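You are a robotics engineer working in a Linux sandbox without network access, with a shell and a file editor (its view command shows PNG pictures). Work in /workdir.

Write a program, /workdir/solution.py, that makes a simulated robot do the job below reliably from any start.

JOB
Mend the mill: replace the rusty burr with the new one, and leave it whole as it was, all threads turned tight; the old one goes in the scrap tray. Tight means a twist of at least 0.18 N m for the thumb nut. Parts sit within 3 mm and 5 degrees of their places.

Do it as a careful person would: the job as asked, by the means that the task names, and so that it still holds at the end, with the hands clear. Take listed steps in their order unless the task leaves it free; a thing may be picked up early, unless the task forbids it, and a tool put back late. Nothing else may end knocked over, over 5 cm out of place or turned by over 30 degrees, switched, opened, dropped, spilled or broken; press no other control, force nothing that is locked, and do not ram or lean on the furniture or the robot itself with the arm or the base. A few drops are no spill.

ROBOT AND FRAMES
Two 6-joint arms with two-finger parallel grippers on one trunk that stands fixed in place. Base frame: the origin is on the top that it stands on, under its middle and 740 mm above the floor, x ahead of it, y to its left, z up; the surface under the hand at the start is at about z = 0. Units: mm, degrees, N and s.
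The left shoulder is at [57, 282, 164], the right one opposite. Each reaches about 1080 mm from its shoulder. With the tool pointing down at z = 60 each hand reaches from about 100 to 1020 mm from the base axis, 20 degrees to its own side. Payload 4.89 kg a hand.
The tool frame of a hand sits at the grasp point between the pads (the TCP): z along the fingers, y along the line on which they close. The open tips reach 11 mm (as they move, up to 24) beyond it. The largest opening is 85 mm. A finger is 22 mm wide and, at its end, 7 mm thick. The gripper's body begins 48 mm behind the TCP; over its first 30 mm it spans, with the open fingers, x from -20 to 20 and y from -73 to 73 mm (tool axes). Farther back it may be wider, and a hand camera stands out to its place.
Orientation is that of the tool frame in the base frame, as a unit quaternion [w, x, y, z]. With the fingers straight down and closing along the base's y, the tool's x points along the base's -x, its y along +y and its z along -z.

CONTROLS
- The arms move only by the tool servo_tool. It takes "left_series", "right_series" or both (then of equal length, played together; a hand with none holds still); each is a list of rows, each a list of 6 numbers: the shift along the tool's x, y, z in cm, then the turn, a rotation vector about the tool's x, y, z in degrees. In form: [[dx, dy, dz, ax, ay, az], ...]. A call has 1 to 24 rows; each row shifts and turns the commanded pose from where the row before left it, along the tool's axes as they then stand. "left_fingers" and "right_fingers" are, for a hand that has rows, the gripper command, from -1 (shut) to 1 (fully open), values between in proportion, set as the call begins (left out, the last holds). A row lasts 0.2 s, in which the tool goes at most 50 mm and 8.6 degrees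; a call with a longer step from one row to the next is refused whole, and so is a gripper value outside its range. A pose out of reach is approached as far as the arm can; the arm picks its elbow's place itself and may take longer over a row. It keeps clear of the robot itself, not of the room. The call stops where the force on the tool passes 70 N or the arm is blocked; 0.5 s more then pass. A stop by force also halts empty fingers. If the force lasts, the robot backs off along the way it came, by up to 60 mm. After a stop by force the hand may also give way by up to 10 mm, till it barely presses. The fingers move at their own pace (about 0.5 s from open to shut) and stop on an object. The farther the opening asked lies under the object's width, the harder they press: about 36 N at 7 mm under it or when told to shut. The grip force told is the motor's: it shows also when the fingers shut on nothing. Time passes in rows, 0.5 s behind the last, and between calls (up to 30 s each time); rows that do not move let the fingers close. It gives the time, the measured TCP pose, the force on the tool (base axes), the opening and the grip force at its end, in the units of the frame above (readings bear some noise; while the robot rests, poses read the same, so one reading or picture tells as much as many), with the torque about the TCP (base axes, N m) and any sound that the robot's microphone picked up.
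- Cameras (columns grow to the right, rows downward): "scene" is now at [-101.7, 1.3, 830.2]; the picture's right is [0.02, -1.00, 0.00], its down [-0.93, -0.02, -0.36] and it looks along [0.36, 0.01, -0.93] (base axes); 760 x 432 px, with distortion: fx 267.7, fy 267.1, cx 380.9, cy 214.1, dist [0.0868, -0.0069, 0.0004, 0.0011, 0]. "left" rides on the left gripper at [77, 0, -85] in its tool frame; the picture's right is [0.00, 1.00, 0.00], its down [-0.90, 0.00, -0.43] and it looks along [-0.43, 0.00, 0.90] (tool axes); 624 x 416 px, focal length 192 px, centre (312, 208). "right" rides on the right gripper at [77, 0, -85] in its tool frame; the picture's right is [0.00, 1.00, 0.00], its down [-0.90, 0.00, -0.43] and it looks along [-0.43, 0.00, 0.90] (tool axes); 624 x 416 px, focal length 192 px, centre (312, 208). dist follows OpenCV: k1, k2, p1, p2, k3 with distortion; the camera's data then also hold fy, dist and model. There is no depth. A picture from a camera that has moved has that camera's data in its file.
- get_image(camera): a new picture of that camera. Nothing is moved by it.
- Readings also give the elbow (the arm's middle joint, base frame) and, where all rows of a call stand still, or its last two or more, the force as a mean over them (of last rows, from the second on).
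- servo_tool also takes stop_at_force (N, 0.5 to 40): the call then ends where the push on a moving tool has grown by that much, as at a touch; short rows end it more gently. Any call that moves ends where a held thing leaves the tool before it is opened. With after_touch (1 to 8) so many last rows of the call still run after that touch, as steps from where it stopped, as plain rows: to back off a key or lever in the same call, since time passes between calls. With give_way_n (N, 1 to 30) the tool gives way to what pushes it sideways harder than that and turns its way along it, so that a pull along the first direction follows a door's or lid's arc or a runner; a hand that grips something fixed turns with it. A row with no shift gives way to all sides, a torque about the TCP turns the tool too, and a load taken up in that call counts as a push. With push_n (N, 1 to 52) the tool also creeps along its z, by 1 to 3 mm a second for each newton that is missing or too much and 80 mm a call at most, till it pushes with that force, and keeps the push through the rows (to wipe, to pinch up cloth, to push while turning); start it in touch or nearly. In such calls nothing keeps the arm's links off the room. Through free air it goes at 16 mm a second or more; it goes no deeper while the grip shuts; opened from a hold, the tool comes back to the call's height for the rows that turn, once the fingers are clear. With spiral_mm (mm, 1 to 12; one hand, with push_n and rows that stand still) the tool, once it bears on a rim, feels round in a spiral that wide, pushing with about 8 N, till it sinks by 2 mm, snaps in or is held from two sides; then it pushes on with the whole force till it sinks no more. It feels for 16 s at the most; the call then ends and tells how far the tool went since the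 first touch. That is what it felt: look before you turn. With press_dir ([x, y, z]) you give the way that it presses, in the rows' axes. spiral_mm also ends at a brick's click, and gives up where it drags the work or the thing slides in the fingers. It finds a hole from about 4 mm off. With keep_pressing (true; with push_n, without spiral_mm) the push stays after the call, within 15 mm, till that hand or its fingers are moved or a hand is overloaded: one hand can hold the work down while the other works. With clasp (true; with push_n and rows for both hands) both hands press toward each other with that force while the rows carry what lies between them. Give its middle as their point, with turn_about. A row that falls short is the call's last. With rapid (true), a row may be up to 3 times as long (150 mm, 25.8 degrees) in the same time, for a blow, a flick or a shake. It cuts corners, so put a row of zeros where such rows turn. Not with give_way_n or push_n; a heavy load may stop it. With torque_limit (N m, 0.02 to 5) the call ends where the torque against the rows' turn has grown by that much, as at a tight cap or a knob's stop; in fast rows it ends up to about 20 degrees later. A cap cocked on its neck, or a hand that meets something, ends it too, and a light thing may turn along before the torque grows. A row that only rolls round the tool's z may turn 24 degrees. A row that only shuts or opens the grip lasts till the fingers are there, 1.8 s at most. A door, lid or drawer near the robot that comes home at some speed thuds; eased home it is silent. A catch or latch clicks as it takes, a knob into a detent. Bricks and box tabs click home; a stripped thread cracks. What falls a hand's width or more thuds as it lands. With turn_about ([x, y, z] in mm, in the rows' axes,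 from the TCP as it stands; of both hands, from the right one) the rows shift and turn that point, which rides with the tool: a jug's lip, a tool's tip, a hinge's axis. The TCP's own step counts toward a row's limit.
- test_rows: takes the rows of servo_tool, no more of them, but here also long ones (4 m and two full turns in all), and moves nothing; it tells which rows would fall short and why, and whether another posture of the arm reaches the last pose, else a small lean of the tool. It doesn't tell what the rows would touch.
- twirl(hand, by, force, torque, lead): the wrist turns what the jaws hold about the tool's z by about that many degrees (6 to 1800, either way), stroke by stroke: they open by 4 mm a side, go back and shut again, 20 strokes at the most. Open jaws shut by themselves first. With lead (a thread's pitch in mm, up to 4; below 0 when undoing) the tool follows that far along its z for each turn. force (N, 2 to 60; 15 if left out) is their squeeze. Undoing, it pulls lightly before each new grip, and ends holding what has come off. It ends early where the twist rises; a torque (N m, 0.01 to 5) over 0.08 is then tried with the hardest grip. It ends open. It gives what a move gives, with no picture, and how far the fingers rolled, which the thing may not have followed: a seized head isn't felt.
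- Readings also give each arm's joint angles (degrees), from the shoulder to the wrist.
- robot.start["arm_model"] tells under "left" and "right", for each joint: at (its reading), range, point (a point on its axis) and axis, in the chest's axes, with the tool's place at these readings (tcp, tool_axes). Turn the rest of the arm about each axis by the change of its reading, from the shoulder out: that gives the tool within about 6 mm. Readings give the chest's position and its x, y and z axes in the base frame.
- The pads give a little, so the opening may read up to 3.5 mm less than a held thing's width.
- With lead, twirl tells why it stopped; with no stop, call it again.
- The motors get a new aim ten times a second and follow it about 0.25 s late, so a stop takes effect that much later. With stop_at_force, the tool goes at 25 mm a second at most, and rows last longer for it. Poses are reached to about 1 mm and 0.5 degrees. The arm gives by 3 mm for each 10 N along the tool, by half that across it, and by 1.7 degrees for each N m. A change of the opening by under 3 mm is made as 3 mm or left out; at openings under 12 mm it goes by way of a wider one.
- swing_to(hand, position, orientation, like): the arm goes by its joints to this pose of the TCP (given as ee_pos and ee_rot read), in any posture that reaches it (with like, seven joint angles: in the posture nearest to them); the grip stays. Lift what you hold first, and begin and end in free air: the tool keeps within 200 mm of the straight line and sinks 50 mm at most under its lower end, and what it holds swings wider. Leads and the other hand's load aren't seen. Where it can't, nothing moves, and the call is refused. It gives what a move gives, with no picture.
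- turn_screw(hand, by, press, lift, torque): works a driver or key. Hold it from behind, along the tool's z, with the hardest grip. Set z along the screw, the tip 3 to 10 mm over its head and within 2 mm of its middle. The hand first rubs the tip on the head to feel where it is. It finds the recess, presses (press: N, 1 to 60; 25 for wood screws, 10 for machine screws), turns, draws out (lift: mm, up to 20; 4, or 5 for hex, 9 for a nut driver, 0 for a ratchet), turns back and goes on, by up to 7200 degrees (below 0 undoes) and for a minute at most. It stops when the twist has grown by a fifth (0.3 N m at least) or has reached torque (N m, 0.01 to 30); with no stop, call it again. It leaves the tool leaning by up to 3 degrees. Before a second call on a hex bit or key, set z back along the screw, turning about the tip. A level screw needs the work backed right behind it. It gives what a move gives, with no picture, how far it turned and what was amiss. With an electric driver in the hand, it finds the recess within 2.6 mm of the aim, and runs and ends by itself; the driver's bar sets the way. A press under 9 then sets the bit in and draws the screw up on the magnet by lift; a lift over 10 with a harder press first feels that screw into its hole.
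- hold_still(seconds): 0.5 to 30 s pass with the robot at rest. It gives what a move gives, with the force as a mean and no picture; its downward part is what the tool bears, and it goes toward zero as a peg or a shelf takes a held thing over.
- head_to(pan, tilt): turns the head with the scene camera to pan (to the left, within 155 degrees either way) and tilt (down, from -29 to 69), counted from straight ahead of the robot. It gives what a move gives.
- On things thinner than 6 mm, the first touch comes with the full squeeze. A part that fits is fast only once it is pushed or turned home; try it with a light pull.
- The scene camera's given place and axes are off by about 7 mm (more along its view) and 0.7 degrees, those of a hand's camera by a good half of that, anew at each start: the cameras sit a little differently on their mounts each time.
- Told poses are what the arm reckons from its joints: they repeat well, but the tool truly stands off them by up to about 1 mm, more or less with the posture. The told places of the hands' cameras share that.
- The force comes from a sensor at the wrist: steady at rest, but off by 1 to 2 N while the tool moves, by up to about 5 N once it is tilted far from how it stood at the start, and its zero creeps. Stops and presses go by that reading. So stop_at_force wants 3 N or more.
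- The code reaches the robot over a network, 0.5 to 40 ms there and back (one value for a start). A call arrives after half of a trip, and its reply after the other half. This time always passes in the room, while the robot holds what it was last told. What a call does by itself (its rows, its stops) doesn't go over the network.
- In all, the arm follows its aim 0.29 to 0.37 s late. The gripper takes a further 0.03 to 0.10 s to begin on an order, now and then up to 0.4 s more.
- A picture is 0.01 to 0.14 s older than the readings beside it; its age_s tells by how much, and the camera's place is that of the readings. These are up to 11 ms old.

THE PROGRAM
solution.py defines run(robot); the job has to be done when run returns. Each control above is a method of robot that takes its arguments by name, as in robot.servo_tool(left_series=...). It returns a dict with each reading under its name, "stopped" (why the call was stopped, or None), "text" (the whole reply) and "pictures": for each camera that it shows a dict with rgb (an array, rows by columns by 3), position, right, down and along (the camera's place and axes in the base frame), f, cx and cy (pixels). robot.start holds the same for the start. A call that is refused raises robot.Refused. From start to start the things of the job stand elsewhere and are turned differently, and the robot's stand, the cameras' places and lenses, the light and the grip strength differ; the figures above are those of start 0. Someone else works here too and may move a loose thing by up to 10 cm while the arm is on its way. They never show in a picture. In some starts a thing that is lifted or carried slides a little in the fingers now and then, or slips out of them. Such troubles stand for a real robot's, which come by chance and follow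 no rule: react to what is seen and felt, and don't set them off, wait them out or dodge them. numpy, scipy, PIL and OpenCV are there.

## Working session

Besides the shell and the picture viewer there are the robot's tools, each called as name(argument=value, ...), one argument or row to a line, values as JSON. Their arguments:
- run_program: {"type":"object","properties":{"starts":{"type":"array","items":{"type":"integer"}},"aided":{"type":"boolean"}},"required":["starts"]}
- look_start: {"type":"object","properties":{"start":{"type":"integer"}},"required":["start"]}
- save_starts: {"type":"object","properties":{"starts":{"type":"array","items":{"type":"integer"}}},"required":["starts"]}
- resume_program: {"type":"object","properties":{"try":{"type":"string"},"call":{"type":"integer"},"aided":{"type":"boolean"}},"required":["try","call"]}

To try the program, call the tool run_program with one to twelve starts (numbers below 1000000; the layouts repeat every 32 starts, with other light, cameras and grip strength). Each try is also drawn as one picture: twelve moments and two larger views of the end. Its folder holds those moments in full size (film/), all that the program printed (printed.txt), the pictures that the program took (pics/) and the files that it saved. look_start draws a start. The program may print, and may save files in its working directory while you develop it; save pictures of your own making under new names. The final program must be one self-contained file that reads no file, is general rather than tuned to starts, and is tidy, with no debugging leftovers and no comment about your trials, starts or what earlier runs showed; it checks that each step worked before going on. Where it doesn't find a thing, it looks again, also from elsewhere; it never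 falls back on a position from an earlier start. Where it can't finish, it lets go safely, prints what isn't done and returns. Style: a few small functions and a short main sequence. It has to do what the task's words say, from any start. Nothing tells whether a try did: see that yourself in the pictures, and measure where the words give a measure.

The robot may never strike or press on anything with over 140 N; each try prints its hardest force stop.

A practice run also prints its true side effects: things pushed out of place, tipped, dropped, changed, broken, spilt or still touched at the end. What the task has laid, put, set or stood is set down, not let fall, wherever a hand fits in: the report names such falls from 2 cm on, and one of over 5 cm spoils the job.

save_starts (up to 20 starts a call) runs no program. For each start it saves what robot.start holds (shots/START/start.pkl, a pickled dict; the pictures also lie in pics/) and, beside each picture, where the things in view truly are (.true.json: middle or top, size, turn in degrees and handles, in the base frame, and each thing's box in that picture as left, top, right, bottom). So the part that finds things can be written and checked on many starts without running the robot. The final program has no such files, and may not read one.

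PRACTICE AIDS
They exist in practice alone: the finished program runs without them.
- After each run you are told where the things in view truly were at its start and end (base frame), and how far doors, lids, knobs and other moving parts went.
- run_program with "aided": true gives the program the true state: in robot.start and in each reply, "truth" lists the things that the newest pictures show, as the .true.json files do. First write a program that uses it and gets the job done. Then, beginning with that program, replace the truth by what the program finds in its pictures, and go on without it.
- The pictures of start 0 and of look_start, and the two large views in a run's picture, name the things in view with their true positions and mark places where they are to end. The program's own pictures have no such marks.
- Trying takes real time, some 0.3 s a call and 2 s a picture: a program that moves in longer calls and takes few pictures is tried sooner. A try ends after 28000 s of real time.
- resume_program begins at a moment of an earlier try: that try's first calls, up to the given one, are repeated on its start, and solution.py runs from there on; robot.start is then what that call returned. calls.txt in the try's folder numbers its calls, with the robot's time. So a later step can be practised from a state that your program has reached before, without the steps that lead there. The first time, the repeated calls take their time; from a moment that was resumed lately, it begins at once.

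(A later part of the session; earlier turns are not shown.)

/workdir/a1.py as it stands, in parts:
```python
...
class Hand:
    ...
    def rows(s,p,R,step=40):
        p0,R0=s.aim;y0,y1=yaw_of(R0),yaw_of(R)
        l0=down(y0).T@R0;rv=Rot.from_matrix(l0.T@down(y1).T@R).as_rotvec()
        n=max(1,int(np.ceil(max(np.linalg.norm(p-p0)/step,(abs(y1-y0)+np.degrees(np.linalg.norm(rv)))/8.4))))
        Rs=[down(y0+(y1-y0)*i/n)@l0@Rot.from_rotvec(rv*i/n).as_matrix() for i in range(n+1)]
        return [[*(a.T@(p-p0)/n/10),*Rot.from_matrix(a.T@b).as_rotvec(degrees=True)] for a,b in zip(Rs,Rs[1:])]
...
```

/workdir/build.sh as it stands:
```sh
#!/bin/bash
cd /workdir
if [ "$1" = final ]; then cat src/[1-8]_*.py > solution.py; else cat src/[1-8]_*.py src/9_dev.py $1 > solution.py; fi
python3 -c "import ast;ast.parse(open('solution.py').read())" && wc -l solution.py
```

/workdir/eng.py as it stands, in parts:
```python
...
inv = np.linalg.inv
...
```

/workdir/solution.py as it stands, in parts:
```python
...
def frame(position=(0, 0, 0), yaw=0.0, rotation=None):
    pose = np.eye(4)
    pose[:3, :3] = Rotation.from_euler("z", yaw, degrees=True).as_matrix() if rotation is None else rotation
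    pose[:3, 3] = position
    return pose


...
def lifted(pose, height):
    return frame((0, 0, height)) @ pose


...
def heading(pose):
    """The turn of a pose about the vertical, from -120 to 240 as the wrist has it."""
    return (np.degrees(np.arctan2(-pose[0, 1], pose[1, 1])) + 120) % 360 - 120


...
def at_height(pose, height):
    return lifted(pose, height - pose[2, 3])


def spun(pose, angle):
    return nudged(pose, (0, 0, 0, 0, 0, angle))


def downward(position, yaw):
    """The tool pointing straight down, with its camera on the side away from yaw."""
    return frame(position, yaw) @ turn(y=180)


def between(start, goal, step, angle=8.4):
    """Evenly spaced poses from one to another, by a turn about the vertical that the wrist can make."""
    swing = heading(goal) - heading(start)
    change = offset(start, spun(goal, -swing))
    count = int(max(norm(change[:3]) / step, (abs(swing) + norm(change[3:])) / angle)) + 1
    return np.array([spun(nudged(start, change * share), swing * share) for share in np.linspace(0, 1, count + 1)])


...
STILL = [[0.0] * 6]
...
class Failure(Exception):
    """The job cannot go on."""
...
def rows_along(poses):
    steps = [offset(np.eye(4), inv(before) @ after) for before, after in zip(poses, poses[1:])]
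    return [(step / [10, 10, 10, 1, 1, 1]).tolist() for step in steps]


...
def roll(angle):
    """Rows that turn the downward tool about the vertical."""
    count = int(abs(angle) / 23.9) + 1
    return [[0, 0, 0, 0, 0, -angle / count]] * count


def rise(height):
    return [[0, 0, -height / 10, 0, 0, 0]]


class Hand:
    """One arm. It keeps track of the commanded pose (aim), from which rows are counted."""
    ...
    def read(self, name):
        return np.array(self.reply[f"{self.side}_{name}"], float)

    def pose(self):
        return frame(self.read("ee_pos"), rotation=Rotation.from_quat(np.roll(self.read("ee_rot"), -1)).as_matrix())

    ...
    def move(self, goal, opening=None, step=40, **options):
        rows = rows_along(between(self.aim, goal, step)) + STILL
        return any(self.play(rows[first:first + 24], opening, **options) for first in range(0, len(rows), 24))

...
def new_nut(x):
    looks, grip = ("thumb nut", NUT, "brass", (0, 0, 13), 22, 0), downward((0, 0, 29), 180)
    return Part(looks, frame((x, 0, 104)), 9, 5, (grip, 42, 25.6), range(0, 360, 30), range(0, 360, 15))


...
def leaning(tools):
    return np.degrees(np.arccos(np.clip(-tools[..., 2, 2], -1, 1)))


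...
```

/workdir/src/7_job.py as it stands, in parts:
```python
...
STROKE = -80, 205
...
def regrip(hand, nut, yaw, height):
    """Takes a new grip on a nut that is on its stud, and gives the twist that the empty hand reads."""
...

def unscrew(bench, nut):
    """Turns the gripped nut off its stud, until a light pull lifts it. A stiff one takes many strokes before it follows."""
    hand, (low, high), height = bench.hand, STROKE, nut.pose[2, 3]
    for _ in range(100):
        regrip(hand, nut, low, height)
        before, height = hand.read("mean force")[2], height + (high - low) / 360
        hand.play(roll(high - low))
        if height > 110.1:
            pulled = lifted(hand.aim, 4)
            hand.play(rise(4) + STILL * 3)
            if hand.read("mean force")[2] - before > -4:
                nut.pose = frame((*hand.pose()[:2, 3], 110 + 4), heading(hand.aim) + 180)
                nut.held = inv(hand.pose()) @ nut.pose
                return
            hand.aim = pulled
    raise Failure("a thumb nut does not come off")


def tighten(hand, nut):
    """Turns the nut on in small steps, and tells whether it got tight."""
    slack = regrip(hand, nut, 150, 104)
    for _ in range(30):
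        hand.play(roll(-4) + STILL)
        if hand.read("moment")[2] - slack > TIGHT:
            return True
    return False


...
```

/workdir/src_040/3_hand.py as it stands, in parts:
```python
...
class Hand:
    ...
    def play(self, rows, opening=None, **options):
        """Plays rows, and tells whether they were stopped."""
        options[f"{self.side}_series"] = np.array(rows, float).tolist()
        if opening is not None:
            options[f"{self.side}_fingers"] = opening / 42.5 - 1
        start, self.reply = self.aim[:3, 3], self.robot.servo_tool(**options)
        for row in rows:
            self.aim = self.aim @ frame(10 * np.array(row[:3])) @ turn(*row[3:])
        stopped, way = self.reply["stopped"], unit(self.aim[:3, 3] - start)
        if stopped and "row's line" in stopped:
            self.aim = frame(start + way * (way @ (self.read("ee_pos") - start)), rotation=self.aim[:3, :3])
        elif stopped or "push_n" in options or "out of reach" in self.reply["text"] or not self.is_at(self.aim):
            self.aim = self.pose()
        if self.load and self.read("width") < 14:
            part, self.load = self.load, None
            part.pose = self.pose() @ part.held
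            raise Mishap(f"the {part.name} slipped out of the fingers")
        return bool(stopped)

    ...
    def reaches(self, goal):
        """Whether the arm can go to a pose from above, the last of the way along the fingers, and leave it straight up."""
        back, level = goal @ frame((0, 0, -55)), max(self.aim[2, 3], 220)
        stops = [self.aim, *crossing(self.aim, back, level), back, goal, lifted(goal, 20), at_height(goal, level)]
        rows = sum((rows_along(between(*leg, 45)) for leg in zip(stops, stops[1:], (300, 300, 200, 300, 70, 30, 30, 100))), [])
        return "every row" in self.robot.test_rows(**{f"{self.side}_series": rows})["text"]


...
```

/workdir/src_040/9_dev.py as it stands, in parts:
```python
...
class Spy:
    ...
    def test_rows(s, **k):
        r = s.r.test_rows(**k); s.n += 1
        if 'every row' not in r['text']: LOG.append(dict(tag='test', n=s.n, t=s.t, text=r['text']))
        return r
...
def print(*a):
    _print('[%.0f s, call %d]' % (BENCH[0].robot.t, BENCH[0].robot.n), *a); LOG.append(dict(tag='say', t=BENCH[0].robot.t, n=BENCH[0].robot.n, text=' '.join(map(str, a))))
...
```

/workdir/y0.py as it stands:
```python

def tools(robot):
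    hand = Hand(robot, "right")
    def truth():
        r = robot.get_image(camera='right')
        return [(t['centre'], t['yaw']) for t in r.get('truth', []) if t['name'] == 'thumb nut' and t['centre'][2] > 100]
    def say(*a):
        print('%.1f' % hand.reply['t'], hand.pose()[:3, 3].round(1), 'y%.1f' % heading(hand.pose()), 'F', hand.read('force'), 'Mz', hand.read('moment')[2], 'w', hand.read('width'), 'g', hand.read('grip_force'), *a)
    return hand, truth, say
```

resume_program(
  try="041_start208",
  call=93,
  aided=true,
)

```text
start 208: the program ran to its end; ended at 300 s after 57 calls; force stops 0; side effects: none; picture: runs/056_start208/film.png
truly, at the start (base frame, mm): mill body middle [169.0, 148.0, 58.0], turned -109.0 degrees; new burr middle [227.0, -122.0, 31.0], turned -74.0 degrees; cone shaft middle [169.0, 148.0, 113.0], turned -109.0 degrees; red hopper middle [169.0, 148.0, 121.0], turned -109.0 degrees; mill crank middle [157.0, 111.0, 164.0], turned -109.0 degrees; thumb nut middle [190.0, 211.0, 114.0], turned -109.0 degrees; thumb nut middle [148.0, 86.0, 114.0], turned -109.0 degrees; rusty burr middle [169.0, 148.0, 89.0], turned -109.0 degrees; scrap tray top [229.0, 366.0, 4.0], turned -76.0 degrees; leaflet middle [499.0, 138.0, 133.0], turned -83.0 degrees; scrap tray middle [229.0, 366.0, 14.0], turned -76.0 degrees
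truly, at the end (base frame, mm): mill body middle [170.0, 148.0, 60.0], turned -109.0 degrees; new burr middle [227.0, -122.0, 31.0], turned -74.0 degrees; cone shaft middle [169.0, 146.0, 115.0], turned -109.0 degrees; red hopper middle [169.0, 146.0, 123.0], turned -109.0 degrees; mill crank middle [135.0, -45.0, 18.0], turned -120.0 degrees; thumb nut middle [190.0, 209.0, 122.0], turned 100.0 degrees; thumb nut middle [240.0, -16.0, 10.0], turned -77.0 degrees; rusty burr middle [169.0, 147.0, 91.0], turned -109.0 degrees; scrap tray top [229.0, 366.0, 4.0], turned -76.0 degrees; scrap tray middle [229.0, 366.0, 14.0], turned -76.0 degrees; leaflet middle [499.0, 138.0, 133.0], turned -83.0 degrees; maple block middle [227.0, -122.0, 10.0], turned -74.0 degrees; teal lunch box middle [600.0, 140.0, 609.0], turned -90.0 degrees; yellow pot lid middle [524.0, 506.0, 590.0], turned 90.0 degrees; bamboo tray middle [600.0, 460.0, 585.0], turned 0.0 degrees
184.2 [190.1 210.1 132.5] y71.4 F [-3.1  0.7  0.5] Mz 0.01 w 26.0 g 40.4 [([190.0, 210.0, 114.0], -138.0)]
298.1 [188.8 209.9 140.5] y205.2 F [-6.2  3.3 -3.4] Mz -0.01 w 25.2 g 40.9 [([190.0, 211.0, 118.0], 100.0)]
z132 M-0.13 z134 M-0.10 z135 M-0.12 z136 M-0.08 z136 M-0.06 z137 M-0.06 z138 M-0.05 z139 M-0.02 F-9.0; z143 M0.03 F-5.7; z140 M-0.02 F-6.8; z140 M-0.01 F-6.7; z140 M-0.01 F-3.4;
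299.7 [189.8 207.7 155.2] y205.1 F [-2.6  0.3 -4.9] Mz -0.01 w 24.4 g 35.0 [([190.0, 208.0, 123.0], 100.0)]
```

```bash
cd /workdir && python3 - <<'EOF'
s = open('src/7_job.py').read()
a, b = s.index('def unscrew(bench, nut):'), s.index('def tighten(hand, nut):')
new = '''def comes_off(hand, unloaded):
    """Pulls lightly at the gripped nut, then till it clears the stud, and tells whether it follows. If not, the hand goes back."""
    start = hand.aim
    for lift, most in ((4, 4.5), (8, 3)):
        hand.play(rise(4) + STILL * 3)
        hand.aim = lifted(start, lift)
        if unloaded - hand.read("mean force")[2] > most:
            hand.play(rise(-lift))
            return False
    return True


def unscrew(bench, nut):
    """Turns the gripped nut off its stud. A stiff one gives only slowly at first, while the fingers slide round it."""
    hand, (low, high), height = bench.hand, STROKE, nut.pose[2, 3]
    for _ in range(60):
        regrip(hand, nut, low, height)
        unloaded = hand.read("mean force")[2]
        stiff = hand.play(roll(high - low), torque_limit=0.15)
        if stiff:
            hand.move(spun(hand.aim, high - heading(hand.aim)))
        else:
            height += (high - low) / 360
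        nut.held = inv(hand.pose()) @ frame((*hand.pose()[:2, 3], 110), heading(hand.aim) + 180)
        if (stiff or height > 110.1) and comes_off(hand, unloaded):
            nut.pose = hand.pose() @ nut.held
            return
    raise Failure("a thumb nut does not come off")


'''
open('src/7_job.py', 'w').write(s[:a] + new + s[b:])
EOF
cat > y1.py <<'EOF'
def run(robot):
    hand, truth, say = tools(robot)
    nut = new_nut(66); nut.pose = frame((*hand.pose()[:2, 3], 104), -109)
    class B: pass
    bench = B(); bench.hand = hand
    out = []
    _play = Hand.play
    def play(self, rows, opening=None, **o):
        r = _play(self, rows, opening, **o)
        if o.get('torque_limit'): out.append('| z%.0f y%.0f M%.2f' % (self.pose()[2, 3], heading(self.aim), self.read('moment')[2]))
        if len(rows) == 4 and rows[0][2]: out.append('F%.1f' % self.read('mean force')[2])
        return r
    Hand.play = play
    unscrew(bench, nut); say(truth(), nut.pose[:3, 3].round(1))
    print(*out)
    hand.move(lifted(hand.aim, 15), step=5, stop_at_force=20); say(truth())
EOF
cat src/[1-8]_*.py y0.py y1.py > solution.py
```

```text
(no output)
```

resume_program(
  try="052_start211",
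  call=56,
  aided=true,
)

```text
start 211: the program ran to its end; ended at 328 s after 93 calls; force stops 0; side effects: mill nut1 is still touched; picture: runs/057_start211/film.png
truly, at the start (base frame, mm): mill body middle [181.0, 202.0, 58.0], turned -106.0 degrees; new burr middle [190.0, -38.0, 31.0], turned -84.0 degrees; cone shaft middle [181.0, 202.0, 113.0], turned -106.0 degrees; red hopper middle [181.0, 202.0, 121.0], turned -106.0 degrees; mill crank middle [171.0, 165.0, 164.0], turned -106.0 degrees; thumb nut middle [199.0, 266.0, 114.0], turned -106.0 degrees; thumb nut middle [164.0, 139.0, 114.0], turned -106.0 degrees; rusty burr middle [181.0, 202.0, 89.0], turned -106.0 degrees; scrap tray top [239.0, 403.0, 4.0], turned -78.0 degrees; leaflet middle [424.0, 178.0, 133.0], turned -93.0 degrees; scrap tray middle [239.0, 403.0, 14.0], turned -78.0 degrees
truly, at the end (base frame, mm): mill body middle [182.0, 202.0, 58.0], turned -105.0 degrees; new burr middle [190.0, -38.0, 31.0], turned -84.0 degrees; cone shaft middle [182.0, 202.0, 113.0], turned -105.0 degrees; red hopper middle [182.0, 202.0, 121.0], turned -105.0 degrees; mill crank middle [225.0, 60.0, 18.0], turned 180.0 degrees; thumb nut middle [199.0, 266.0, 114.0], turned -105.0 degrees; thumb nut middle [163.0, 139.0, 143.0], turned 128.0 degrees; rusty burr middle [182.0, 202.0, 89.0], turned -105.0 degrees; scrap tray top [239.0, 403.0, 4.0], turned -78.0 degrees; maple block middle [190.0, -38.0, 10.0], turned -84.0 degrees; leaflet middle [424.0, 178.0, 133.0], turned -93.0 degrees; scrap tray middle [239.0, 403.0, 14.0], turned -78.0 degrees; short divider middle [540.0, 5.0, 607.0], turned 0.0 degrees; foil burrito middle [555.0, 470.0, 602.0],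 turned 0.0 degrees
325.9 [165.  139.7 146.9] y204.5 F [ 0.5 -0.1 -0.3] Mz 0.0 w 25.2 g 36.1 [([199.0, 266.0, 114.0], -105.0), ([163.0, 139.0, 128.0], 128.0)] [164.9 139.7 117.9]
| z133 y-77 M0.25 F-7.7 | z133 y-81 M0.16 F-8.8 | z134 y-80 M0.18 F-9.3 | z133 y-80 M0.16 F-9.9 | z133 y-79 M0.15 F-7.9 | z133 y-75 M0.15 F-8.4 | z134 y-79 M0.08 F-9.6 | z134 y205 M-0.03 | z134 y205 M-0.01 | z136 y205 M-0.02 | z136 y205 M-0.02 | z137 y205 M-0.02 | z138 y205 M-0.01 | z139 y205 M-0.01 | z139 y205 M0.02 F0.3 F-0.0
327.7 [164.9 140.2 161.9] y204.5 F [0.6 0.  0.3] Mz -0.01 w 25.2 g 35.7 [([199.0, 266.0, 114.0], -105.0), ([163.0, 139.0, 143.0], 128.0)]
```

resume_program(
  try="041_start208",
  call=93,
  aided=true,
)

```text
start 208: the program ran to its end; ended at 332 s after 69 calls; force stops 0; side effects: mill nut0 is still touched; picture: runs/058_start208/film.png
truly, at the start (base frame, mm): mill body middle [169.0, 148.0, 58.0], turned -109.0 degrees; new burr middle [227.0, -122.0, 31.0], turned -74.0 degrees; cone shaft middle [169.0, 148.0, 113.0], turned -109.0 degrees; red hopper middle [169.0, 148.0, 121.0], turned -109.0 degrees; mill crank middle [157.0, 111.0, 164.0], turned -109.0 degrees; thumb nut middle [190.0, 211.0, 114.0], turned -109.0 degrees; thumb nut middle [148.0, 86.0, 114.0], turned -109.0 degrees; rusty burr middle [169.0, 148.0, 89.0], turned -109.0 degrees; scrap tray top [229.0, 366.0, 4.0], turned -76.0 degrees; leaflet middle [499.0, 138.0, 133.0], turned -83.0 degrees; scrap tray middle [229.0, 366.0, 14.0], turned -76.0 degrees
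truly, at the end (base frame, mm): mill body middle [169.0, 148.0, 58.0], turned -108.0 degrees; new burr middle [227.0, -122.0, 31.0], turned -74.0 degrees; cone shaft middle [169.0, 148.0, 113.0], turned -108.0 degrees; red hopper middle [169.0, 148.0, 121.0], turned -108.0 degrees; mill crank middle [135.0, -45.0, 18.0], turned -120.0 degrees; thumb nut middle [190.0, 210.0, 143.0], turned 128.0 degrees; thumb nut middle [240.0, -16.0, 10.0], turned -77.0 degrees; rusty burr middle [169.0, 148.0, 89.0], turned -108.0 degrees; scrap tray top [229.0, 366.0, 4.0], turned -76.0 degrees; scrap tray middle [229.0, 366.0, 14.0], turned -76.0 degrees; leaflet middle [499.0, 138.0, 133.0], turned -83.0 degrees; maple block middle [227.0, -122.0, 10.0], turned -74.0 degrees; teal lunch box middle [600.0, 140.0, 609.0], turned -90.0 degrees; yellow pot lid middle [524.0, 506.0, 590.0], turned 90.0 degrees; bamboo tray middle [600.0, 460.0, 585.0], turned 0.0 degrees
330.6 [189.7 210.4 146.9] y204.5 F [-0.7  0.2 -0.7] Mz 0.01 w 25.2 g 40.8 [([190.0, 210.0, 128.0], 128.0)] [189.7 210.4 117.4]
| z132 y-79 M0.22 F-9.0 | z133 y-79 M0.19 F-10.5 | z134 y-79 M0.21 F-13.1 | z132 y-80 M0.16 F-10.9 | z134 y205 M0.02 | z135 y205 M-0.02 | z136 y205 M-0.02 | z137 y205 M-0.03 | z137 y205 M0.00 | z139 y205 M-0.03 | z139 y205 M-0.01 | z140 y205 M0.01 F-0.5 F-0.7
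332.2 [189.7 209.9 162.2] y204.5 F [-0.4 -0.1 -0.6] Mz -0.01 w 25.2 g 40.5 [([190.0, 210.0, 143.0], 128.0)]
```

```bash
cd /workdir && rm -rf src_059 && cp -r src src_059 && ./build.sh final && cp solution.py final_059.py && grep -n -i -E "truth|pickle|open\(|debug|start [0-9]|trial" solution.py; md5sum solution.py
```

```text
1500 solution.py
3477e89734a351e5b3303d0a51db44b3  solution.py
```

run_program(
  starts=[214,215,216,217,218,219,220,221,222,223,224,225],
  aided=false,
)

```text
start 214: the program ran to its end; ended at 852 s after 426 calls; force stops 0; side effects: none; picture: runs/059_start214/film.png
truly, at the start (base frame, mm): mill body middle [175.0, 51.0, 58.0], turned -76.0 degrees; new burr middle [202.0, -154.0, 31.0], turned -115.0 degrees; cone shaft middle [175.0, 50.0, 113.0], turned -76.0 degrees; red hopper middle [175.0, 51.0, 121.0], turned -76.0 degrees; mill crank middle [184.0, 13.0, 164.0], turned -76.0 degrees; thumb nut middle [159.0, 115.0, 114.0], turned -76.0 degrees; thumb nut middle [190.0, -13.0, 114.0], turned -76.0 degrees; rusty burr middle [175.0, 51.0, 89.0], turned -76.0 degrees; scrap tray top [245.0, 276.0, 4.0], turned -102.0 degrees; leaflet middle [474.0, 17.0, 133.0], turned -83.0 degrees; scrap tray middle [245.0, 276.0, 14.0], turned -102.0 degrees
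truly, at the end (base frame, mm): mill body middle [174.0, 50.0, 58.0], turned -76.0 degrees; new burr middle [174.0, 50.0, 89.0], turned -166.0 degrees; cone shaft middle [174.0, 50.0, 113.0], turned -76.0 degrees; red hopper middle [175.0, 50.0, 121.0], turned -76.0 degrees; mill crank middle [184.0, 12.0, 163.0], turned -76.0 degrees; thumb nut middle [158.0, 114.0, 114.0], turned -80.0 degrees; thumb nut middle [190.0, -14.0, 114.0], turned -19.0 degrees; rusty burr middle [235.0, 278.0, 15.0], turned -12.0 degrees; scrap tray top [245.0, 276.0, 4.0], turned -102.0 degrees; maple block middle [202.0, -154.0, 10.0], turned -114.0 degrees; leaflet middle [474.0, 17.0, 133.0], turned -83.0 degrees; scrap tray middle [245.0, 276.0, 14.0], turned -102.0 degrees
Trying again: the hopper slipped out of the fingers.
The mill is mended.

start 215: the program ran to its end; ended at 1002 s after 512 calls; force stops 0; side effects: none; picture: runs/059_start215/film.png
truly, at the start (base frame, mm): mill body middle [250.0, 30.0, 58.0], turned -101.0 degrees; new burr middle [196.0, -198.0, 31.0], turned -100.0 degrees; cone shaft middle [250.0, 29.0, 113.0], turned -101.0 degrees; red hopper middle [250.0, 30.0, 121.0], turned -101.0 degrees; mill crank middle [243.0, -9.0, 164.0], turned -101.0 degrees; thumb nut middle [263.0, 94.0, 114.0], turned -101.0 degrees; thumb nut middle [237.0, -35.0, 114.0], turned -101.0 degrees; rusty burr middle [250.0, 30.0, 89.0], turned -101.0 degrees; scrap tray top [192.0, 250.0, 4.0], turned -81.0 degrees; leaflet middle [456.0, -18.0, 133.0], turned -93.0 degrees; scrap tray middle [192.0, 250.0, 14.0], turned -81.0 degrees; maple block middle [196.0, -198.0, 10.0], turned -100.0 degrees
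truly, at the end (base frame, mm): mill body middle [249.0, 30.0, 58.0], turned -101.0 degrees; new burr middle [249.0, 29.0, 89.0], turned 78.0 degrees; cone shaft middle [249.0, 30.0, 113.0], turned -41.0 degrees; red hopper middle [250.0, 30.0, 121.0], turned -101.0 degrees; mill crank middle [242.0, -8.0, 164.0], turned -101.0 degrees; thumb nut middle [262.0, 94.0, 114.0], turned -62.0 degrees; thumb nut middle [236.0, -35.0, 114.0], turned 152.0 degrees; rusty burr middle [181.0, 251.0, 15.0], turned 8.0 degrees; scrap tray top [192.0, 250.0, 4.0], turned -81.0 degrees; leaflet middle [456.0, -18.0, 133.0], turned -93.0 degrees; scrap tray middle [192.0, 250.0, 14.0], turned -81.0 degrees; maple block middle [196.0, -198.0, 10.0], turned -100.0 degrees
Trying again: the new burr slipped out of the fingers.
Trying again: the new burr did not go home.
The mill is mended.

start 216: the program ran to its end; ended at 1022 s after 512 calls; force stops 0; side effects: none; picture: runs/059_start216/film.png
truly, at the start (base frame, mm): mill body middle [169.0, 30.0, 58.0], turned -94.0 degrees; new burr middle [266.0, -175.0, 31.0], turned -56.0 degrees; cone shaft middle [169.0, 30.0, 113.0], turned -94.0 degrees; red hopper middle [169.0, 30.0, 121.0], turned -94.0 degrees; mill crank middle [166.0, -9.0, 164.0], turned -94.0 degrees; thumb nut middle [173.0, 96.0, 114.0], turned -94.0 degrees; thumb nut middle [164.0, -36.0, 114.0], turned -94.0 degrees; rusty burr middle [169.0, 30.0, 89.0], turned -94.0 degrees; scrap tray top [266.0, 222.0, 4.0], turned -93.0 degrees; leaflet middle [493.0, 44.0, 133.0], turned -84.0 degrees; scrap tray middle [266.0, 222.0, 14.0], turned -93.0 degrees; maple block middle [266.0, -175.0, 10.0], turned -56.0 degrees
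truly, at the end (base frame, mm): mill body middle [168.0, 29.0, 58.0], turned -94.0 degrees; new burr middle [168.0, 29.0, 89.0], turned -94.0 degrees; cone shaft middle [168.0, 29.0, 113.0], turned -95.0 degrees; red hopper middle [169.0, 29.0, 121.0], turned -94.0 degrees; mill crank middle [166.0, -10.0, 164.0], turned -95.0 degrees; thumb nut middle [173.0, 95.0, 114.0], turned -24.0 degrees; thumb nut middle [163.0, -37.0, 114.0], turned -127.0 degrees; rusty burr middle [256.0, 223.0, 15.0], turned -2.0 degrees; scrap tray top [266.0, 223.0, 4.0], turned -93.0 degrees; scrap tray middle [266.0, 223.0, 14.0], turned -93.0 degrees; maple block middle [266.0, -175.0, 10.0], turned -56.0 degrees; leaflet middle [493.0, 44.0, 133.0], turned -84.0 degrees
Trying again: the thumb nut slipped out of the fingers.
Trying again: the thumb nut did not stay where it was put.
The mill is mended.

start 217: the program ran to its end; ended at 654 s after 395 calls; force stops 0; side effects: mill nut1 is still touched; picture: runs/059_start217/film.png
truly, at the start (base frame, mm): mill body middle [214.0, 100.0, 58.0], turned -107.0 degrees; new burr middle [286.0, -83.0, 31.0], turned -107.0 degrees; cone shaft middle [214.0, 100.0, 113.0], turned -107.0 degrees; red hopper middle [214.0, 100.0, 121.0], turned -107.0 degrees; mill crank middle [203.0, 63.0, 164.0], turned -107.0 degrees; thumb nut middle [234.0, 163.0, 114.0], turned -107.0 degrees; thumb nut middle [195.0, 37.0, 114.0], turned -107.0 degrees; rusty burr middle [214.0, 100.0, 89.0], turned -107.0 degrees; scrap tray top [231.0, 362.0, 4.0], turned -54.0 degrees; leaflet middle [486.0, 85.0, 133.0], turned -87.0 degrees; scrap tray middle [231.0, 362.0, 14.0], turned -54.0 degrees
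truly, at the end (base frame, mm): mill body middle [214.0, 100.0, 58.0], turned -107.0 degrees; new burr middle [214.0, 100.0, 89.0], turned -107.0 degrees; cone shaft middle [214.0, 100.0, 113.0], turned -107.0 degrees; red hopper middle [214.0, 99.0, 121.0], turned -108.0 degrees; mill crank middle [316.0, 226.0, 18.0], turned -60.0 degrees; thumb nut middle [331.0, -196.0, 10.0], turned 116.0 degrees; thumb nut middle [237.0, -182.0, 12.0], turned -139.0 degrees; rusty burr middle [239.0, 370.0, 15.0], turned -144.0 degrees; scrap tray top [231.0, 363.0, 4.0], turned -54.0 degrees; maple block middle [286.0, -83.0, 10.0], turned -107.0 degrees; hinge pin middle [282.0, -337.0, 21.0], turned -90.0 degrees; pin rest middle [285.0, -365.0, 11.0], turned -90.0 degrees; hinge pin middle [282.0, -393.0, 21.0], turned -90.0 degrees; tall upright middle [300.0, -485.0, 55.0], turned -90.0 degrees; press lever middle [425.0, -441.0, 19.0], turned -90.0 degrees; leaflet middle [486.0, 85.0, 133.0], turned -87.0 degrees
Trying again: the thumb nut slipped out of the fingers.
Trying again: the thumb nut slipped out of the fingers.
Stopped: there is no room for the thumb nut. Not done: tightening a thumb nut, tightening a thumb nut, squaring the shaft, fitting the crank, leaving the tray in its place.

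start 218: the program ran to its end; ended at 806 s after 414 calls; force stops 0; side effects: none; picture: runs/059_start218/film.png
truly, at the start (base frame, mm): mill body middle [213.0, 59.0, 58.0], turned -88.0 degrees; new burr middle [212.0, -164.0, 31.0], turned -111.0 degrees; cone shaft middle [213.0, 58.0, 113.0], turned -88.0 degrees; red hopper middle [213.0, 59.0, 121.0], turned -88.0 degrees; mill crank middle [214.0, 20.0, 164.0], turned -88.0 degrees; thumb nut middle [211.0, 125.0, 114.0], turned -88.0 degrees; thumb nut middle [215.0, -7.0, 114.0], turned -88.0 degrees; rusty burr middle [213.0, 59.0, 89.0], turned -88.0 degrees; scrap tray top [222.0, 303.0, 4.0], turned -76.0 degrees; leaflet middle [460.0, 94.0, 133.0], turned -84.0 degrees; grey drying tray middle [600.0, -230.0, 589.0], turned 0.0 degrees; scrap tray middle [222.0, 303.0, 14.0], turned -76.0 degrees; maple block middle [212.0, -164.0, 10.0], turned -111.0 degrees
truly, at the end (base frame, mm): mill body middle [213.0, 58.0, 58.0], turned -88.0 degrees; new burr middle [213.0, 58.0, 89.0], turned -177.0 degrees; cone shaft middle [213.0, 58.0, 113.0], turned -88.0 degrees; red hopper middle [214.0, 58.0, 121.0], turned -88.0 degrees; mill crank middle [215.0, 19.0, 164.0], turned -88.0 degrees; thumb nut middle [211.0, 124.0, 114.0], turned -111.0 degrees; thumb nut middle [215.0, -8.0, 114.0], turned -47.0 degrees; rusty burr middle [215.0, 303.0, 15.0], turned 13.0 degrees; scrap tray top [221.0, 302.0, 4.0], turned -76.0 degrees; leaflet middle [460.0, 94.0, 133.0], turned -84.0 degrees; maple block middle [213.0, -163.0, 10.0], turned -111.0 degrees; scrap tray middle [221.0, 302.0, 14.0], turned -76.0 degrees
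The mill is mended.

start 219: the program ran to its end; ended at 761 s after 392 calls; force stops 0; side effects: none; picture: runs/059_start219/film.png
truly, at the start (base frame, mm): mill body middle [149.0, 51.0, 58.0], turned -93.0 degrees; new burr middle [270.0, -161.0, 31.0], turned -76.0 degrees; cone shaft middle [149.0, 51.0, 113.0], turned -93.0 degrees; red hopper middle [149.0, 51.0, 121.0], turned -93.0 degrees; mill crank middle [147.0, 12.0, 164.0], turned -93.0 degrees; thumb nut middle [152.0, 117.0, 114.0], turned -93.0 degrees; thumb nut middle [145.0, -15.0, 114.0], turned -93.0 degrees; rusty burr middle [149.0, 51.0, 89.0], turned -93.0 degrees; scrap tray top [248.0, 234.0, 4.0], turned -2.0 degrees; grey drying tray middle [600.0, -230.0, 589.0], turned 0.0 degrees; leaflet middle [480.0, 97.0, 133.0], turned -104.0 degrees; scrap tray middle [248.0, 234.0, 14.0], turned -2.0 degrees
truly, at the end (base frame, mm): mill body middle [149.0, 50.0, 58.0], turned -94.0 degrees; new burr middle [149.0, 50.0, 89.0], turned -94.0 degrees; cone shaft middle [149.0, 50.0, 113.0], turned -95.0 degrees; red hopper middle [149.0, 50.0, 121.0], turned -93.0 degrees; mill crank middle [146.0, 11.0, 164.0], turned -95.0 degrees; thumb nut middle [153.0, 116.0, 114.0], turned -109.0 degrees; thumb nut middle [145.0, -16.0, 114.0], turned -84.0 degrees; rusty burr middle [252.0, 243.0, 15.0], turned -92.0 degrees; scrap tray top [249.0, 235.0, 4.0], turned -2.0 degrees; scrap tray middle [249.0, 235.0, 14.0], turned -2.0 degrees; maple block middle [270.0, -161.0, 10.0], turned -76.0 degrees; leaflet middle [480.0, 97.0, 133.0], turned -104.0 degrees
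The mill is mended.

start 220: the program ran to its end; ended at 836 s after 411 calls; force stops 0; side effects: none; picture: runs/059_start220/film.png
truly, at the start (base frame, mm): mill body middle [132.0, 38.0, 58.0], turned -96.0 degrees; new burr middle [184.0, -141.0, 31.0], turned -76.0 degrees; cone shaft middle [132.0, 37.0, 113.0], turned -96.0 degrees; red hopper middle [132.0, 38.0, 121.0], turned -96.0 degrees; mill crank middle [128.0, -1.0, 164.0], turned -96.0 degrees; thumb nut middle [139.0, 103.0, 114.0], turned -96.0 degrees; thumb nut middle [125.0, -28.0, 114.0], turned -96.0 degrees; rusty burr middle [132.0, 38.0, 89.0], turned -96.0 degrees; scrap tray top [256.0, 259.0, 4.0], turned -74.0 degrees; leaflet middle [474.0, 109.0, 133.0], turned -100.0 degrees; scrap tray middle [256.0, 259.0, 14.0], turned -74.0 degrees
truly, at the end (base frame, mm): mill body middle [131.0, 37.0, 58.0], turned -96.0 degrees; new burr middle [132.0, 37.0, 89.0], turned 175.0 degrees; cone shaft middle [131.0, 37.0, 113.0], turned -94.0 degrees; red hopper middle [131.0, 37.0, 121.0], turned -95.0 degrees; mill crank middle [128.0, -2.0, 163.0], turned -94.0 degrees; thumb nut middle [138.0, 103.0, 114.0], turned -44.0 degrees; thumb nut middle [125.0, -28.0, 114.0], turned -6.0 degrees; rusty burr middle [247.0, 258.0, 15.0], turned 16.0 degrees; scrap tray top [256.0, 259.0, 4.0], turned -74.0 degrees; maple block middle [184.0, -141.0, 10.0], turned -76.0 degrees; scrap tray middle [256.0, 259.0, 14.0], turned -74.0 degrees; leaflet middle [474.0, 109.0, 133.0], turned -100.0 degrees
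The mill is mended.

start 221: the program ran to its end; ended at 767 s after 391 calls; force stops 0; side effects: none; picture: runs/059_start221/film.png
truly, at the start (base frame, mm): mill body middle [241.0, 102.0, 58.0], turned -99.0 degrees; new burr middle [189.0, -121.0, 31.0], turned -88.0 degrees; cone shaft middle [241.0, 102.0, 113.0], turned -99.0 degrees; red hopper middle [241.0, 102.0, 121.0], turned -99.0 degrees; mill crank middle [235.0, 64.0, 164.0], turned -99.0 degrees; thumb nut middle [251.0, 167.0, 114.0], turned -99.0 degrees; thumb nut middle [231.0, 37.0, 114.0], turned -99.0 degrees; rusty burr middle [241.0, 102.0, 89.0], turned -99.0 degrees; scrap tray top [271.0, 318.0, 4.0], turned -81.0 degrees; grey drying tray middle [600.0, -230.0, 589.0], turned 0.0 degrees; leaflet middle [500.0, 166.0, 133.0], turned -92.0 degrees; scrap tray middle [271.0, 318.0, 14.0], turned -81.0 degrees
truly, at the end (base frame, mm): mill body middle [240.0, 103.0, 58.0], turned -99.0 degrees; new burr middle [240.0, 102.0, 89.0], turned 171.0 degrees; cone shaft middle [241.0, 102.0, 113.0], turned -99.0 degrees; red hopper middle [241.0, 102.0, 121.0], turned -99.0 degrees; mill crank middle [234.0, 64.0, 163.0], turned -99.0 degrees; thumb nut middle [251.0, 168.0, 114.0], turned -147.0 degrees; thumb nut middle [230.0, 37.0, 114.0], turned -89.0 degrees; rusty burr middle [260.0, 317.0, 15.0], turned 8.0 degrees; scrap tray top [270.0, 318.0, 4.0], turned -81.0 degrees; leaflet middle [500.0, 166.0, 133.0], turned -92.0 degrees; scrap tray middle [270.0, 318.0, 14.0], turned -81.0 degrees; maple block middle [189.0, -121.0, 10.0], turned -88.0 degrees
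The mill is mended.

start 222: the program ran to its end; ended at 905 s after 464 calls; force stops 0; side effects: none; picture: runs/059_start222/film.png
truly, at the start (base frame, mm): mill body middle [179.0, 52.0, 58.0], turned -106.0 degrees; new burr middle [241.0, -172.0, 31.0], turned -71.0 degrees; cone shaft middle [179.0, 52.0, 113.0], turned -106.0 degrees; red hopper middle [179.0, 52.0, 121.0], turned -106.0 degrees; mill crank middle [168.0, 15.0, 164.0], turned -106.0 degrees; thumb nut middle [197.0, 116.0, 114.0], turned -106.0 degrees; thumb nut middle [160.0, -11.0, 114.0], turned -106.0 degrees; rusty burr middle [179.0, 52.0, 89.0], turned -106.0 degrees; scrap tray top [235.0, 299.0, 4.0], turned -76.0 degrees; leaflet middle [477.0, 58.0, 133.0], turned -70.0 degrees; scrap tray middle [235.0, 299.0, 14.0], turned -76.0 degrees
truly, at the end (base frame, mm): mill body middle [179.0, 52.0, 58.0], turned -106.0 degrees; new burr middle [179.0, 53.0, 89.0], turned 73.0 degrees; cone shaft middle [179.0, 52.0, 113.0], turned -106.0 degrees; red hopper middle [179.0, 52.0, 121.0], turned -106.0 degrees; mill crank middle [168.0, 15.0, 164.0], turned -106.0 degrees; thumb nut middle [197.0, 116.0, 114.0], turned -149.0 degrees; thumb nut middle [160.0, -11.0, 114.0], turned 6.0 degrees; rusty burr middle [234.0, 297.0, 15.0], turned 13.0 degrees; scrap tray top [235.0, 298.0, 4.0], turned -76.0 degrees; leaflet middle [477.0, 58.0, 133.0], turned -70.0 degrees; maple block middle [241.0, -172.0, 10.0], turned -71.0 degrees; scrap tray middle [235.0, 298.0, 14.0], turned -76.0 degrees
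Trying again: the thumb nut slipped out of the fingers.
The mill is mended.

start 223: the program ran to its end; ended at 822 s after 422 calls; force stops 0; side effects: none; picture: runs/059_start223/film.png
truly, at the start (base frame, mm): mill body middle [184.0, 95.0, 58.0], turned -81.0 degrees; new burr middle [231.0, -99.0, 31.0], turned -98.0 degrees; cone shaft middle [184.0, 95.0, 113.0], turned -81.0 degrees; red hopper middle [184.0, 95.0, 121.0], turned -81.0 degrees; mill crank middle [190.0, 57.0, 164.0], turned -81.0 degrees; thumb nut middle [174.0, 161.0, 114.0], turned -81.0 degrees; thumb nut middle [194.0, 30.0, 114.0], turned -81.0 degrees; rusty burr middle [184.0, 95.0, 89.0], turned -81.0 degrees; scrap tray top [297.0, 290.0, 4.0], turned -83.0 degrees; leaflet middle [511.0, 150.0, 133.0], turned -84.0 degrees; scrap tray middle [297.0, 290.0, 14.0], turned -83.0 degrees
truly, at the end (base frame, mm): mill body middle [183.0, 95.0, 58.0], turned -81.0 degrees; new burr middle [183.0, 95.0, 89.0], turned -172.0 degrees; cone shaft middle [183.0, 94.0, 113.0], turned -81.0 degrees; red hopper middle [183.0, 94.0, 121.0], turned -81.0 degrees; mill crank middle [189.0, 56.0, 164.0], turned -81.0 degrees; thumb nut middle [173.0, 160.0, 114.0], turned 9.0 degrees; thumb nut middle [193.0, 30.0, 114.0], turned 6.0 degrees; rusty burr middle [308.0, 291.0, 15.0], turned -175.0 degrees; scrap tray top [297.0, 290.0, 4.0], turned -83.0 degrees; maple block middle [231.0, -99.0, 10.0], turned -98.0 degrees; scrap tray middle [297.0, 290.0, 14.0], turned -83.0 degrees; leaflet middle [511.0, 150.0, 133.0], turned -84.0 degrees
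Trying again: the rusty burr slipped out of the fingers.
The mill is mended.

start 224: the program ran to its end; ended at 745 s after 387 calls; force stops 0; side effects: none; picture: runs/059_start224/film.png
truly, at the start (base frame, mm): mill body middle [190.0, 32.0, 58.0], turned -86.0 degrees; new burr middle [260.0, -162.0, 31.0], turned -71.0 degrees; cone shaft middle [190.0, 31.0, 113.0], turned -86.0 degrees; red hopper middle [190.0, 32.0, 121.0], turned -86.0 degrees; mill crank middle [192.0, -7.0, 164.0], turned -86.0 degrees; thumb nut middle [185.0, 97.0, 114.0], turned -86.0 degrees; thumb nut middle [194.0, -34.0, 114.0], turned -86.0 degrees; rusty burr middle [190.0, 32.0, 89.0], turned -86.0 degrees; scrap tray top [214.0, 309.0, 4.0], turned -82.0 degrees; leaflet middle [431.0, 154.0, 133.0], turned -89.0 degrees; long divider middle [600.0, -152.0, 607.0], turned 0.0 degrees; foil burrito middle [555.0, 295.0, 602.0], turned 0.0 degrees; orange spoon middle [600.0, -196.0, 590.0], turned 0.0 degrees; grey drying tray middle [600.0, -230.0, 589.0], turned 0.0 degrees; teal lunch box middle [600.0, 90.0, 609.0], turned -90.0 degrees; bamboo tray middle [600.0, 410.0, 585.0], turned 0.0 degrees
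truly, at the end (base frame, mm): mill body middle [189.0, 31.0, 58.0], turned -86.0 degrees; new burr middle [189.0, 31.0, 89.0], turned -85.0 degrees; cone shaft middle [189.0, 31.0, 113.0], turned -85.0 degrees; red hopper middle [189.0, 31.0, 121.0], turned -86.0 degrees; mill crank middle [193.0, -8.0, 164.0], turned -85.0 degrees; thumb nut middle [184.0, 97.0, 114.0], turned -71.0 degrees; thumb nut middle [194.0, -34.0, 114.0], turned -174.0 degrees; rusty burr middle [206.0, 311.0, 15.0], turned 7.0 degrees; scrap tray top [214.0, 309.0, 4.0], turned -82.0 degrees; foil burrito middle [555.0, 295.0, 602.0], turned 0.0 degrees; leaflet middle [431.0, 154.0, 133.0], turned -89.0 degrees; maple block middle [260.0, -162.0, 10.0], turned -71.0 degrees; teal lunch box middle [600.0, 90.0, 609.0], turned -90.0 degrees; scrap tray middle [214.0, 309.0, 14.0], turned -82.0 degrees; bamboo tray middle [600.0, 410.0, 585.0], turned 0.0 degrees
The mill is mended.

start 225: the program ran to its end; ended at 1347 s after 657 calls; force stops 0; side effects: none; picture: runs/059_start225/film.png
truly, at the start (base frame, mm): mill body middle [120.0, 52.0, 58.0], turned -91.0 degrees; new burr middle [262.0, -221.0, 31.0], turned -94.0 degrees; cone shaft middle [120.0, 51.0, 113.0], turned -91.0 degrees; red hopper middle [120.0, 52.0, 121.0], turned -91.0 degrees; mill crank middle [119.0, 13.0, 164.0], turned -91.0 degrees; thumb nut middle [121.0, 118.0, 114.0], turned -91.0 degrees; thumb nut middle [119.0, -14.0, 114.0], turned -91.0 degrees; rusty burr middle [120.0, 52.0, 89.0], turned -91.0 degrees; scrap tray top [247.0, 276.0, 4.0], turned -105.0 degrees; leaflet middle [507.0, 80.0, 133.0], turned -85.0 degrees; scrap tray middle [247.0, 276.0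, 14.0], turned -105.0 degrees
truly, at the end (base frame, mm): mill body middle [120.0, 51.0, 58.0], turned -91.0 degrees; new burr middle [120.0, 51.0, 89.0], turned 179.0 degrees; cone shaft middle [120.0, 50.0, 113.0], turned -91.0 degrees; red hopper middle [120.0, 50.0, 121.0], turned -90.0 degrees; mill crank middle [120.0, 11.0, 164.0], turned -91.0 degrees; thumb nut middle [121.0, 117.0, 114.0], turned 8.0 degrees; thumb nut middle [120.0, -15.0, 114.0], turned -25.0 degrees; rusty burr middle [232.0, 280.0, 15.0], turned -11.0 degrees; scrap tray top [245.0, 276.0, 4.0], turned -105.0 degrees; scrap tray middle [245.0, 276.0, 14.0], turned -105.0 degrees; maple block middle [262.0, -221.0, 10.0], turned -94.0 degrees; leaflet middle [507.0, 80.0, 133.0], turned -85.0 degrees
Trying again: the hopper does not sit right.
Trying again: the hopper does not sit right.
Trying again: the hopper does not sit right.
Trying again: the hopper does not sit right.
The mill is mended.
```

View /workdir/runs/059_start217/film.png

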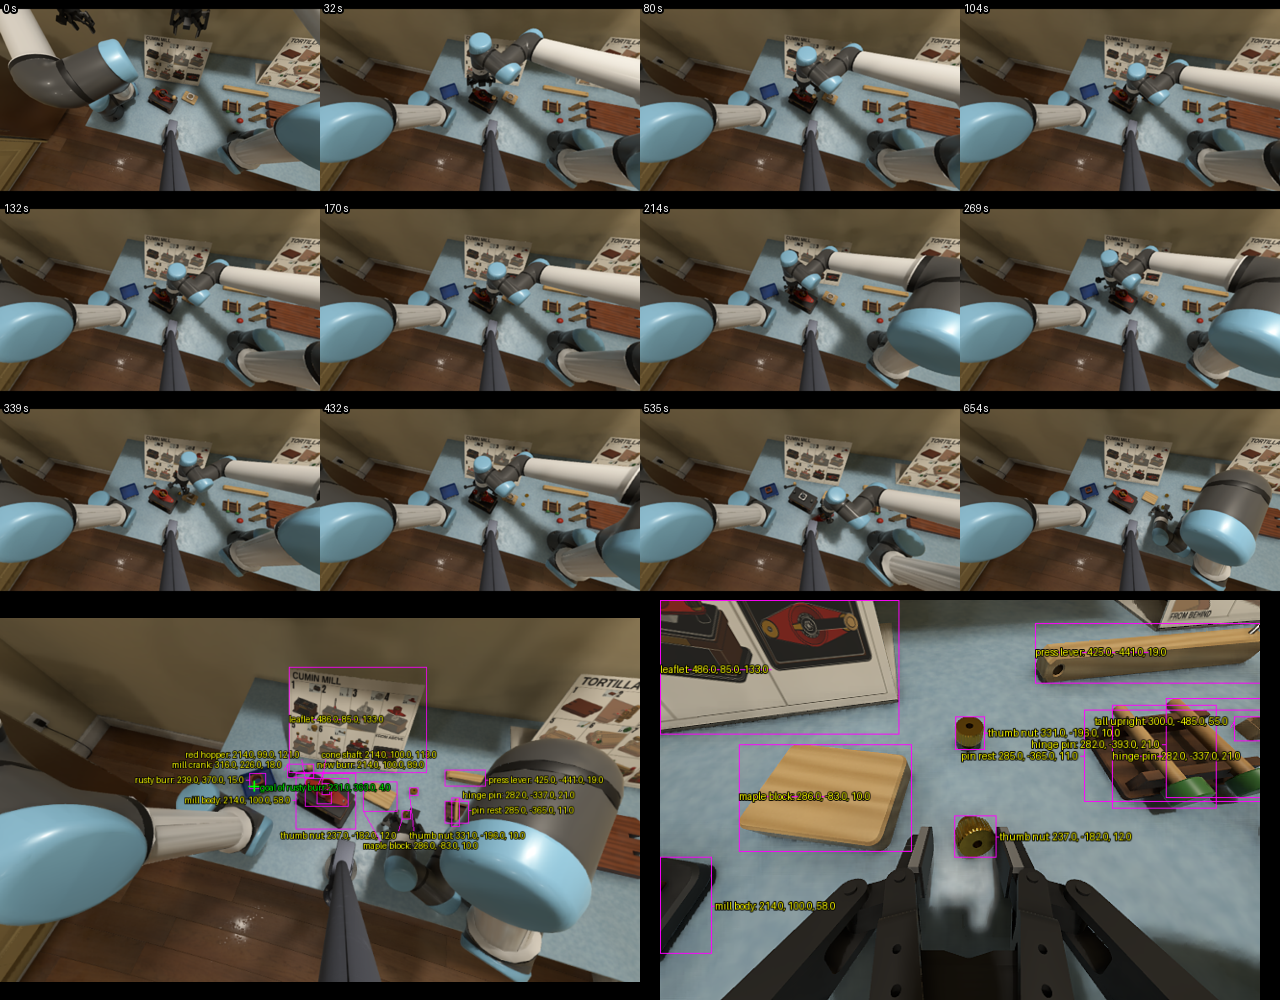

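```bash
cd /workdir && awk '{k=$4; if (k==p) {n++} else { if (p!="") printf "%s-%s %s x%d; ", f, l, p, n; n=1; f=$1"@"$2 }; l=$1; p=k } END {printf "%s-%s %s x%d\n", f,l,p,n}' runs/059_start217/calls.txt | sed 's/servo_tool/S/g; s/get_image/I/g; s/test_rows/T/g' | tail -c 1500; ls runs/059_start217/pics | grep png | tail -16 | tr '\n' ' '
```

```text
161@382.5-162 T x2; 163@384.0-170 S x8; 171@396.5-171 I x1; 172@398.6-172 T x1; 173@399.8-175 S x3; 176@406.0-176 I x1; 177@407.8-179 S x3; 180@411.6-180 I x1; 181@413.9-181 S x1; 182@415.9-183 T x2; 184@417.7-187 S x4; 188@422.5-188 I x1; 189@424.8-190 S x2; 191@427.3-191 I x1; 192@429.4-194 S x3; 195@433.9-195 I x1; 196@438.5-196 S x1; 197@443.5-198 T x2; 199@444.7-204 S x6; 205@454.2-205 I x1; 206@456.5-208 S x3; 209@460.1-209 I x1; 210@462.1-212 S x3; 213@466.6-213 I x1; 214@472.0-214 S x1; 215@472.1-215 T x1; 216@473.2-219 S x4; 220@478.8-220 I x1; 221@481.2-224 S x4; 225@485.9-225 I x1; 226@487.3-226 T x1; 227@489.0-230 S x4; 231@495.7-231 I x1; 232@497.5-234 S x3; 235@501.4-235 I x1; 236@503.6-241 S x6; 242@511.4-242 I x1; 243@513.5-244 S x2; 245@517.6-245 I x1; 246@519.6-251 S x6; 252@528.4-252 I x1; 253@529.6-253 T x1; 254@531.1-256 S x3; 257@534.8-257 I x1; 258@536.5-260 S x3; 261@541.0-261 I x1; 262@543.4-265 S x4; 266@548.6-266 I x1; 267@550.9-268 S x2; 269@553.6-269 I x1; 270@555.8-274 S x5; 275@562.0-275 I x1; 276@564.4-276 T x1; 277@567.0-278 S x2; 279@568.9-279 I x1; 280@570.5-282 S x3; 283@574.4-283 I x1; 284@576.6-289 S x6; 290@585.7-290 I x1; 291@590.0-291 S x1; 292@590.0-292 I x1; 293@594.2-293 S x1; 294@594.2-294 I x1; 295@597.7-296 S x2; 297@599.9-297 I x1; 298@604.0-298 S x1; 299@604.0-299 I x1; 300@608.4-300 S x1; 301@608.5-301 I x1; 302@632.2-302 T x1; 303@633.6-306 S x4; 307@639.1-307 I x1; 308@640.7-311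 S x4; 312@648.0-391 T x80; 392@650.8-395 S x4
284_right.png 291_right.png 297_right.png 301_right.png 306_right.png 309_right.png 315_right.png 320_right.png 324_right.png 331_right.png 333_right.png 336_right.png 339_right.png 341_right.png 343_right.png 350_right.png 
```

```bash
cd /workdir && cat > y1.py <<'EOF'
def run(robot):
    hand, truth, say = tools(robot)
    say('lean', leaning(hand.aim), hand.aim[:3, 2].round(2), hand.read('joint angles'))
    def test(name, stops):
        rows = sum((rows_along(between(a, b, 300, 45)) if 0 else rows_along(between(a, b, 45, 30)) for a, b in zip(stops, stops[1:])), [])
        print(name, len(rows), robot.test_rows(right_series=rows)['text'][:420].replace('\n', ' '))
    a = hand.aim
    for z in (100, 160, 220, 300):
        test('up %d' % z, [a, at_height(a, z)])
    for z in (120, 160, 220, 300):
        up = at_height(a, z)
        test('upright %d' % z, [a, up, downward(up[:3, 3], heading(a))])
    up = at_height(a, 220)
    test('cross', [a, up, downward(up[:3, 3], heading(a)), downward((300, -100, 220), heading(a))])
EOF
cat src/[1-8]_*.py y0.py y1.py > solution.py
```

```text
(no output)
```

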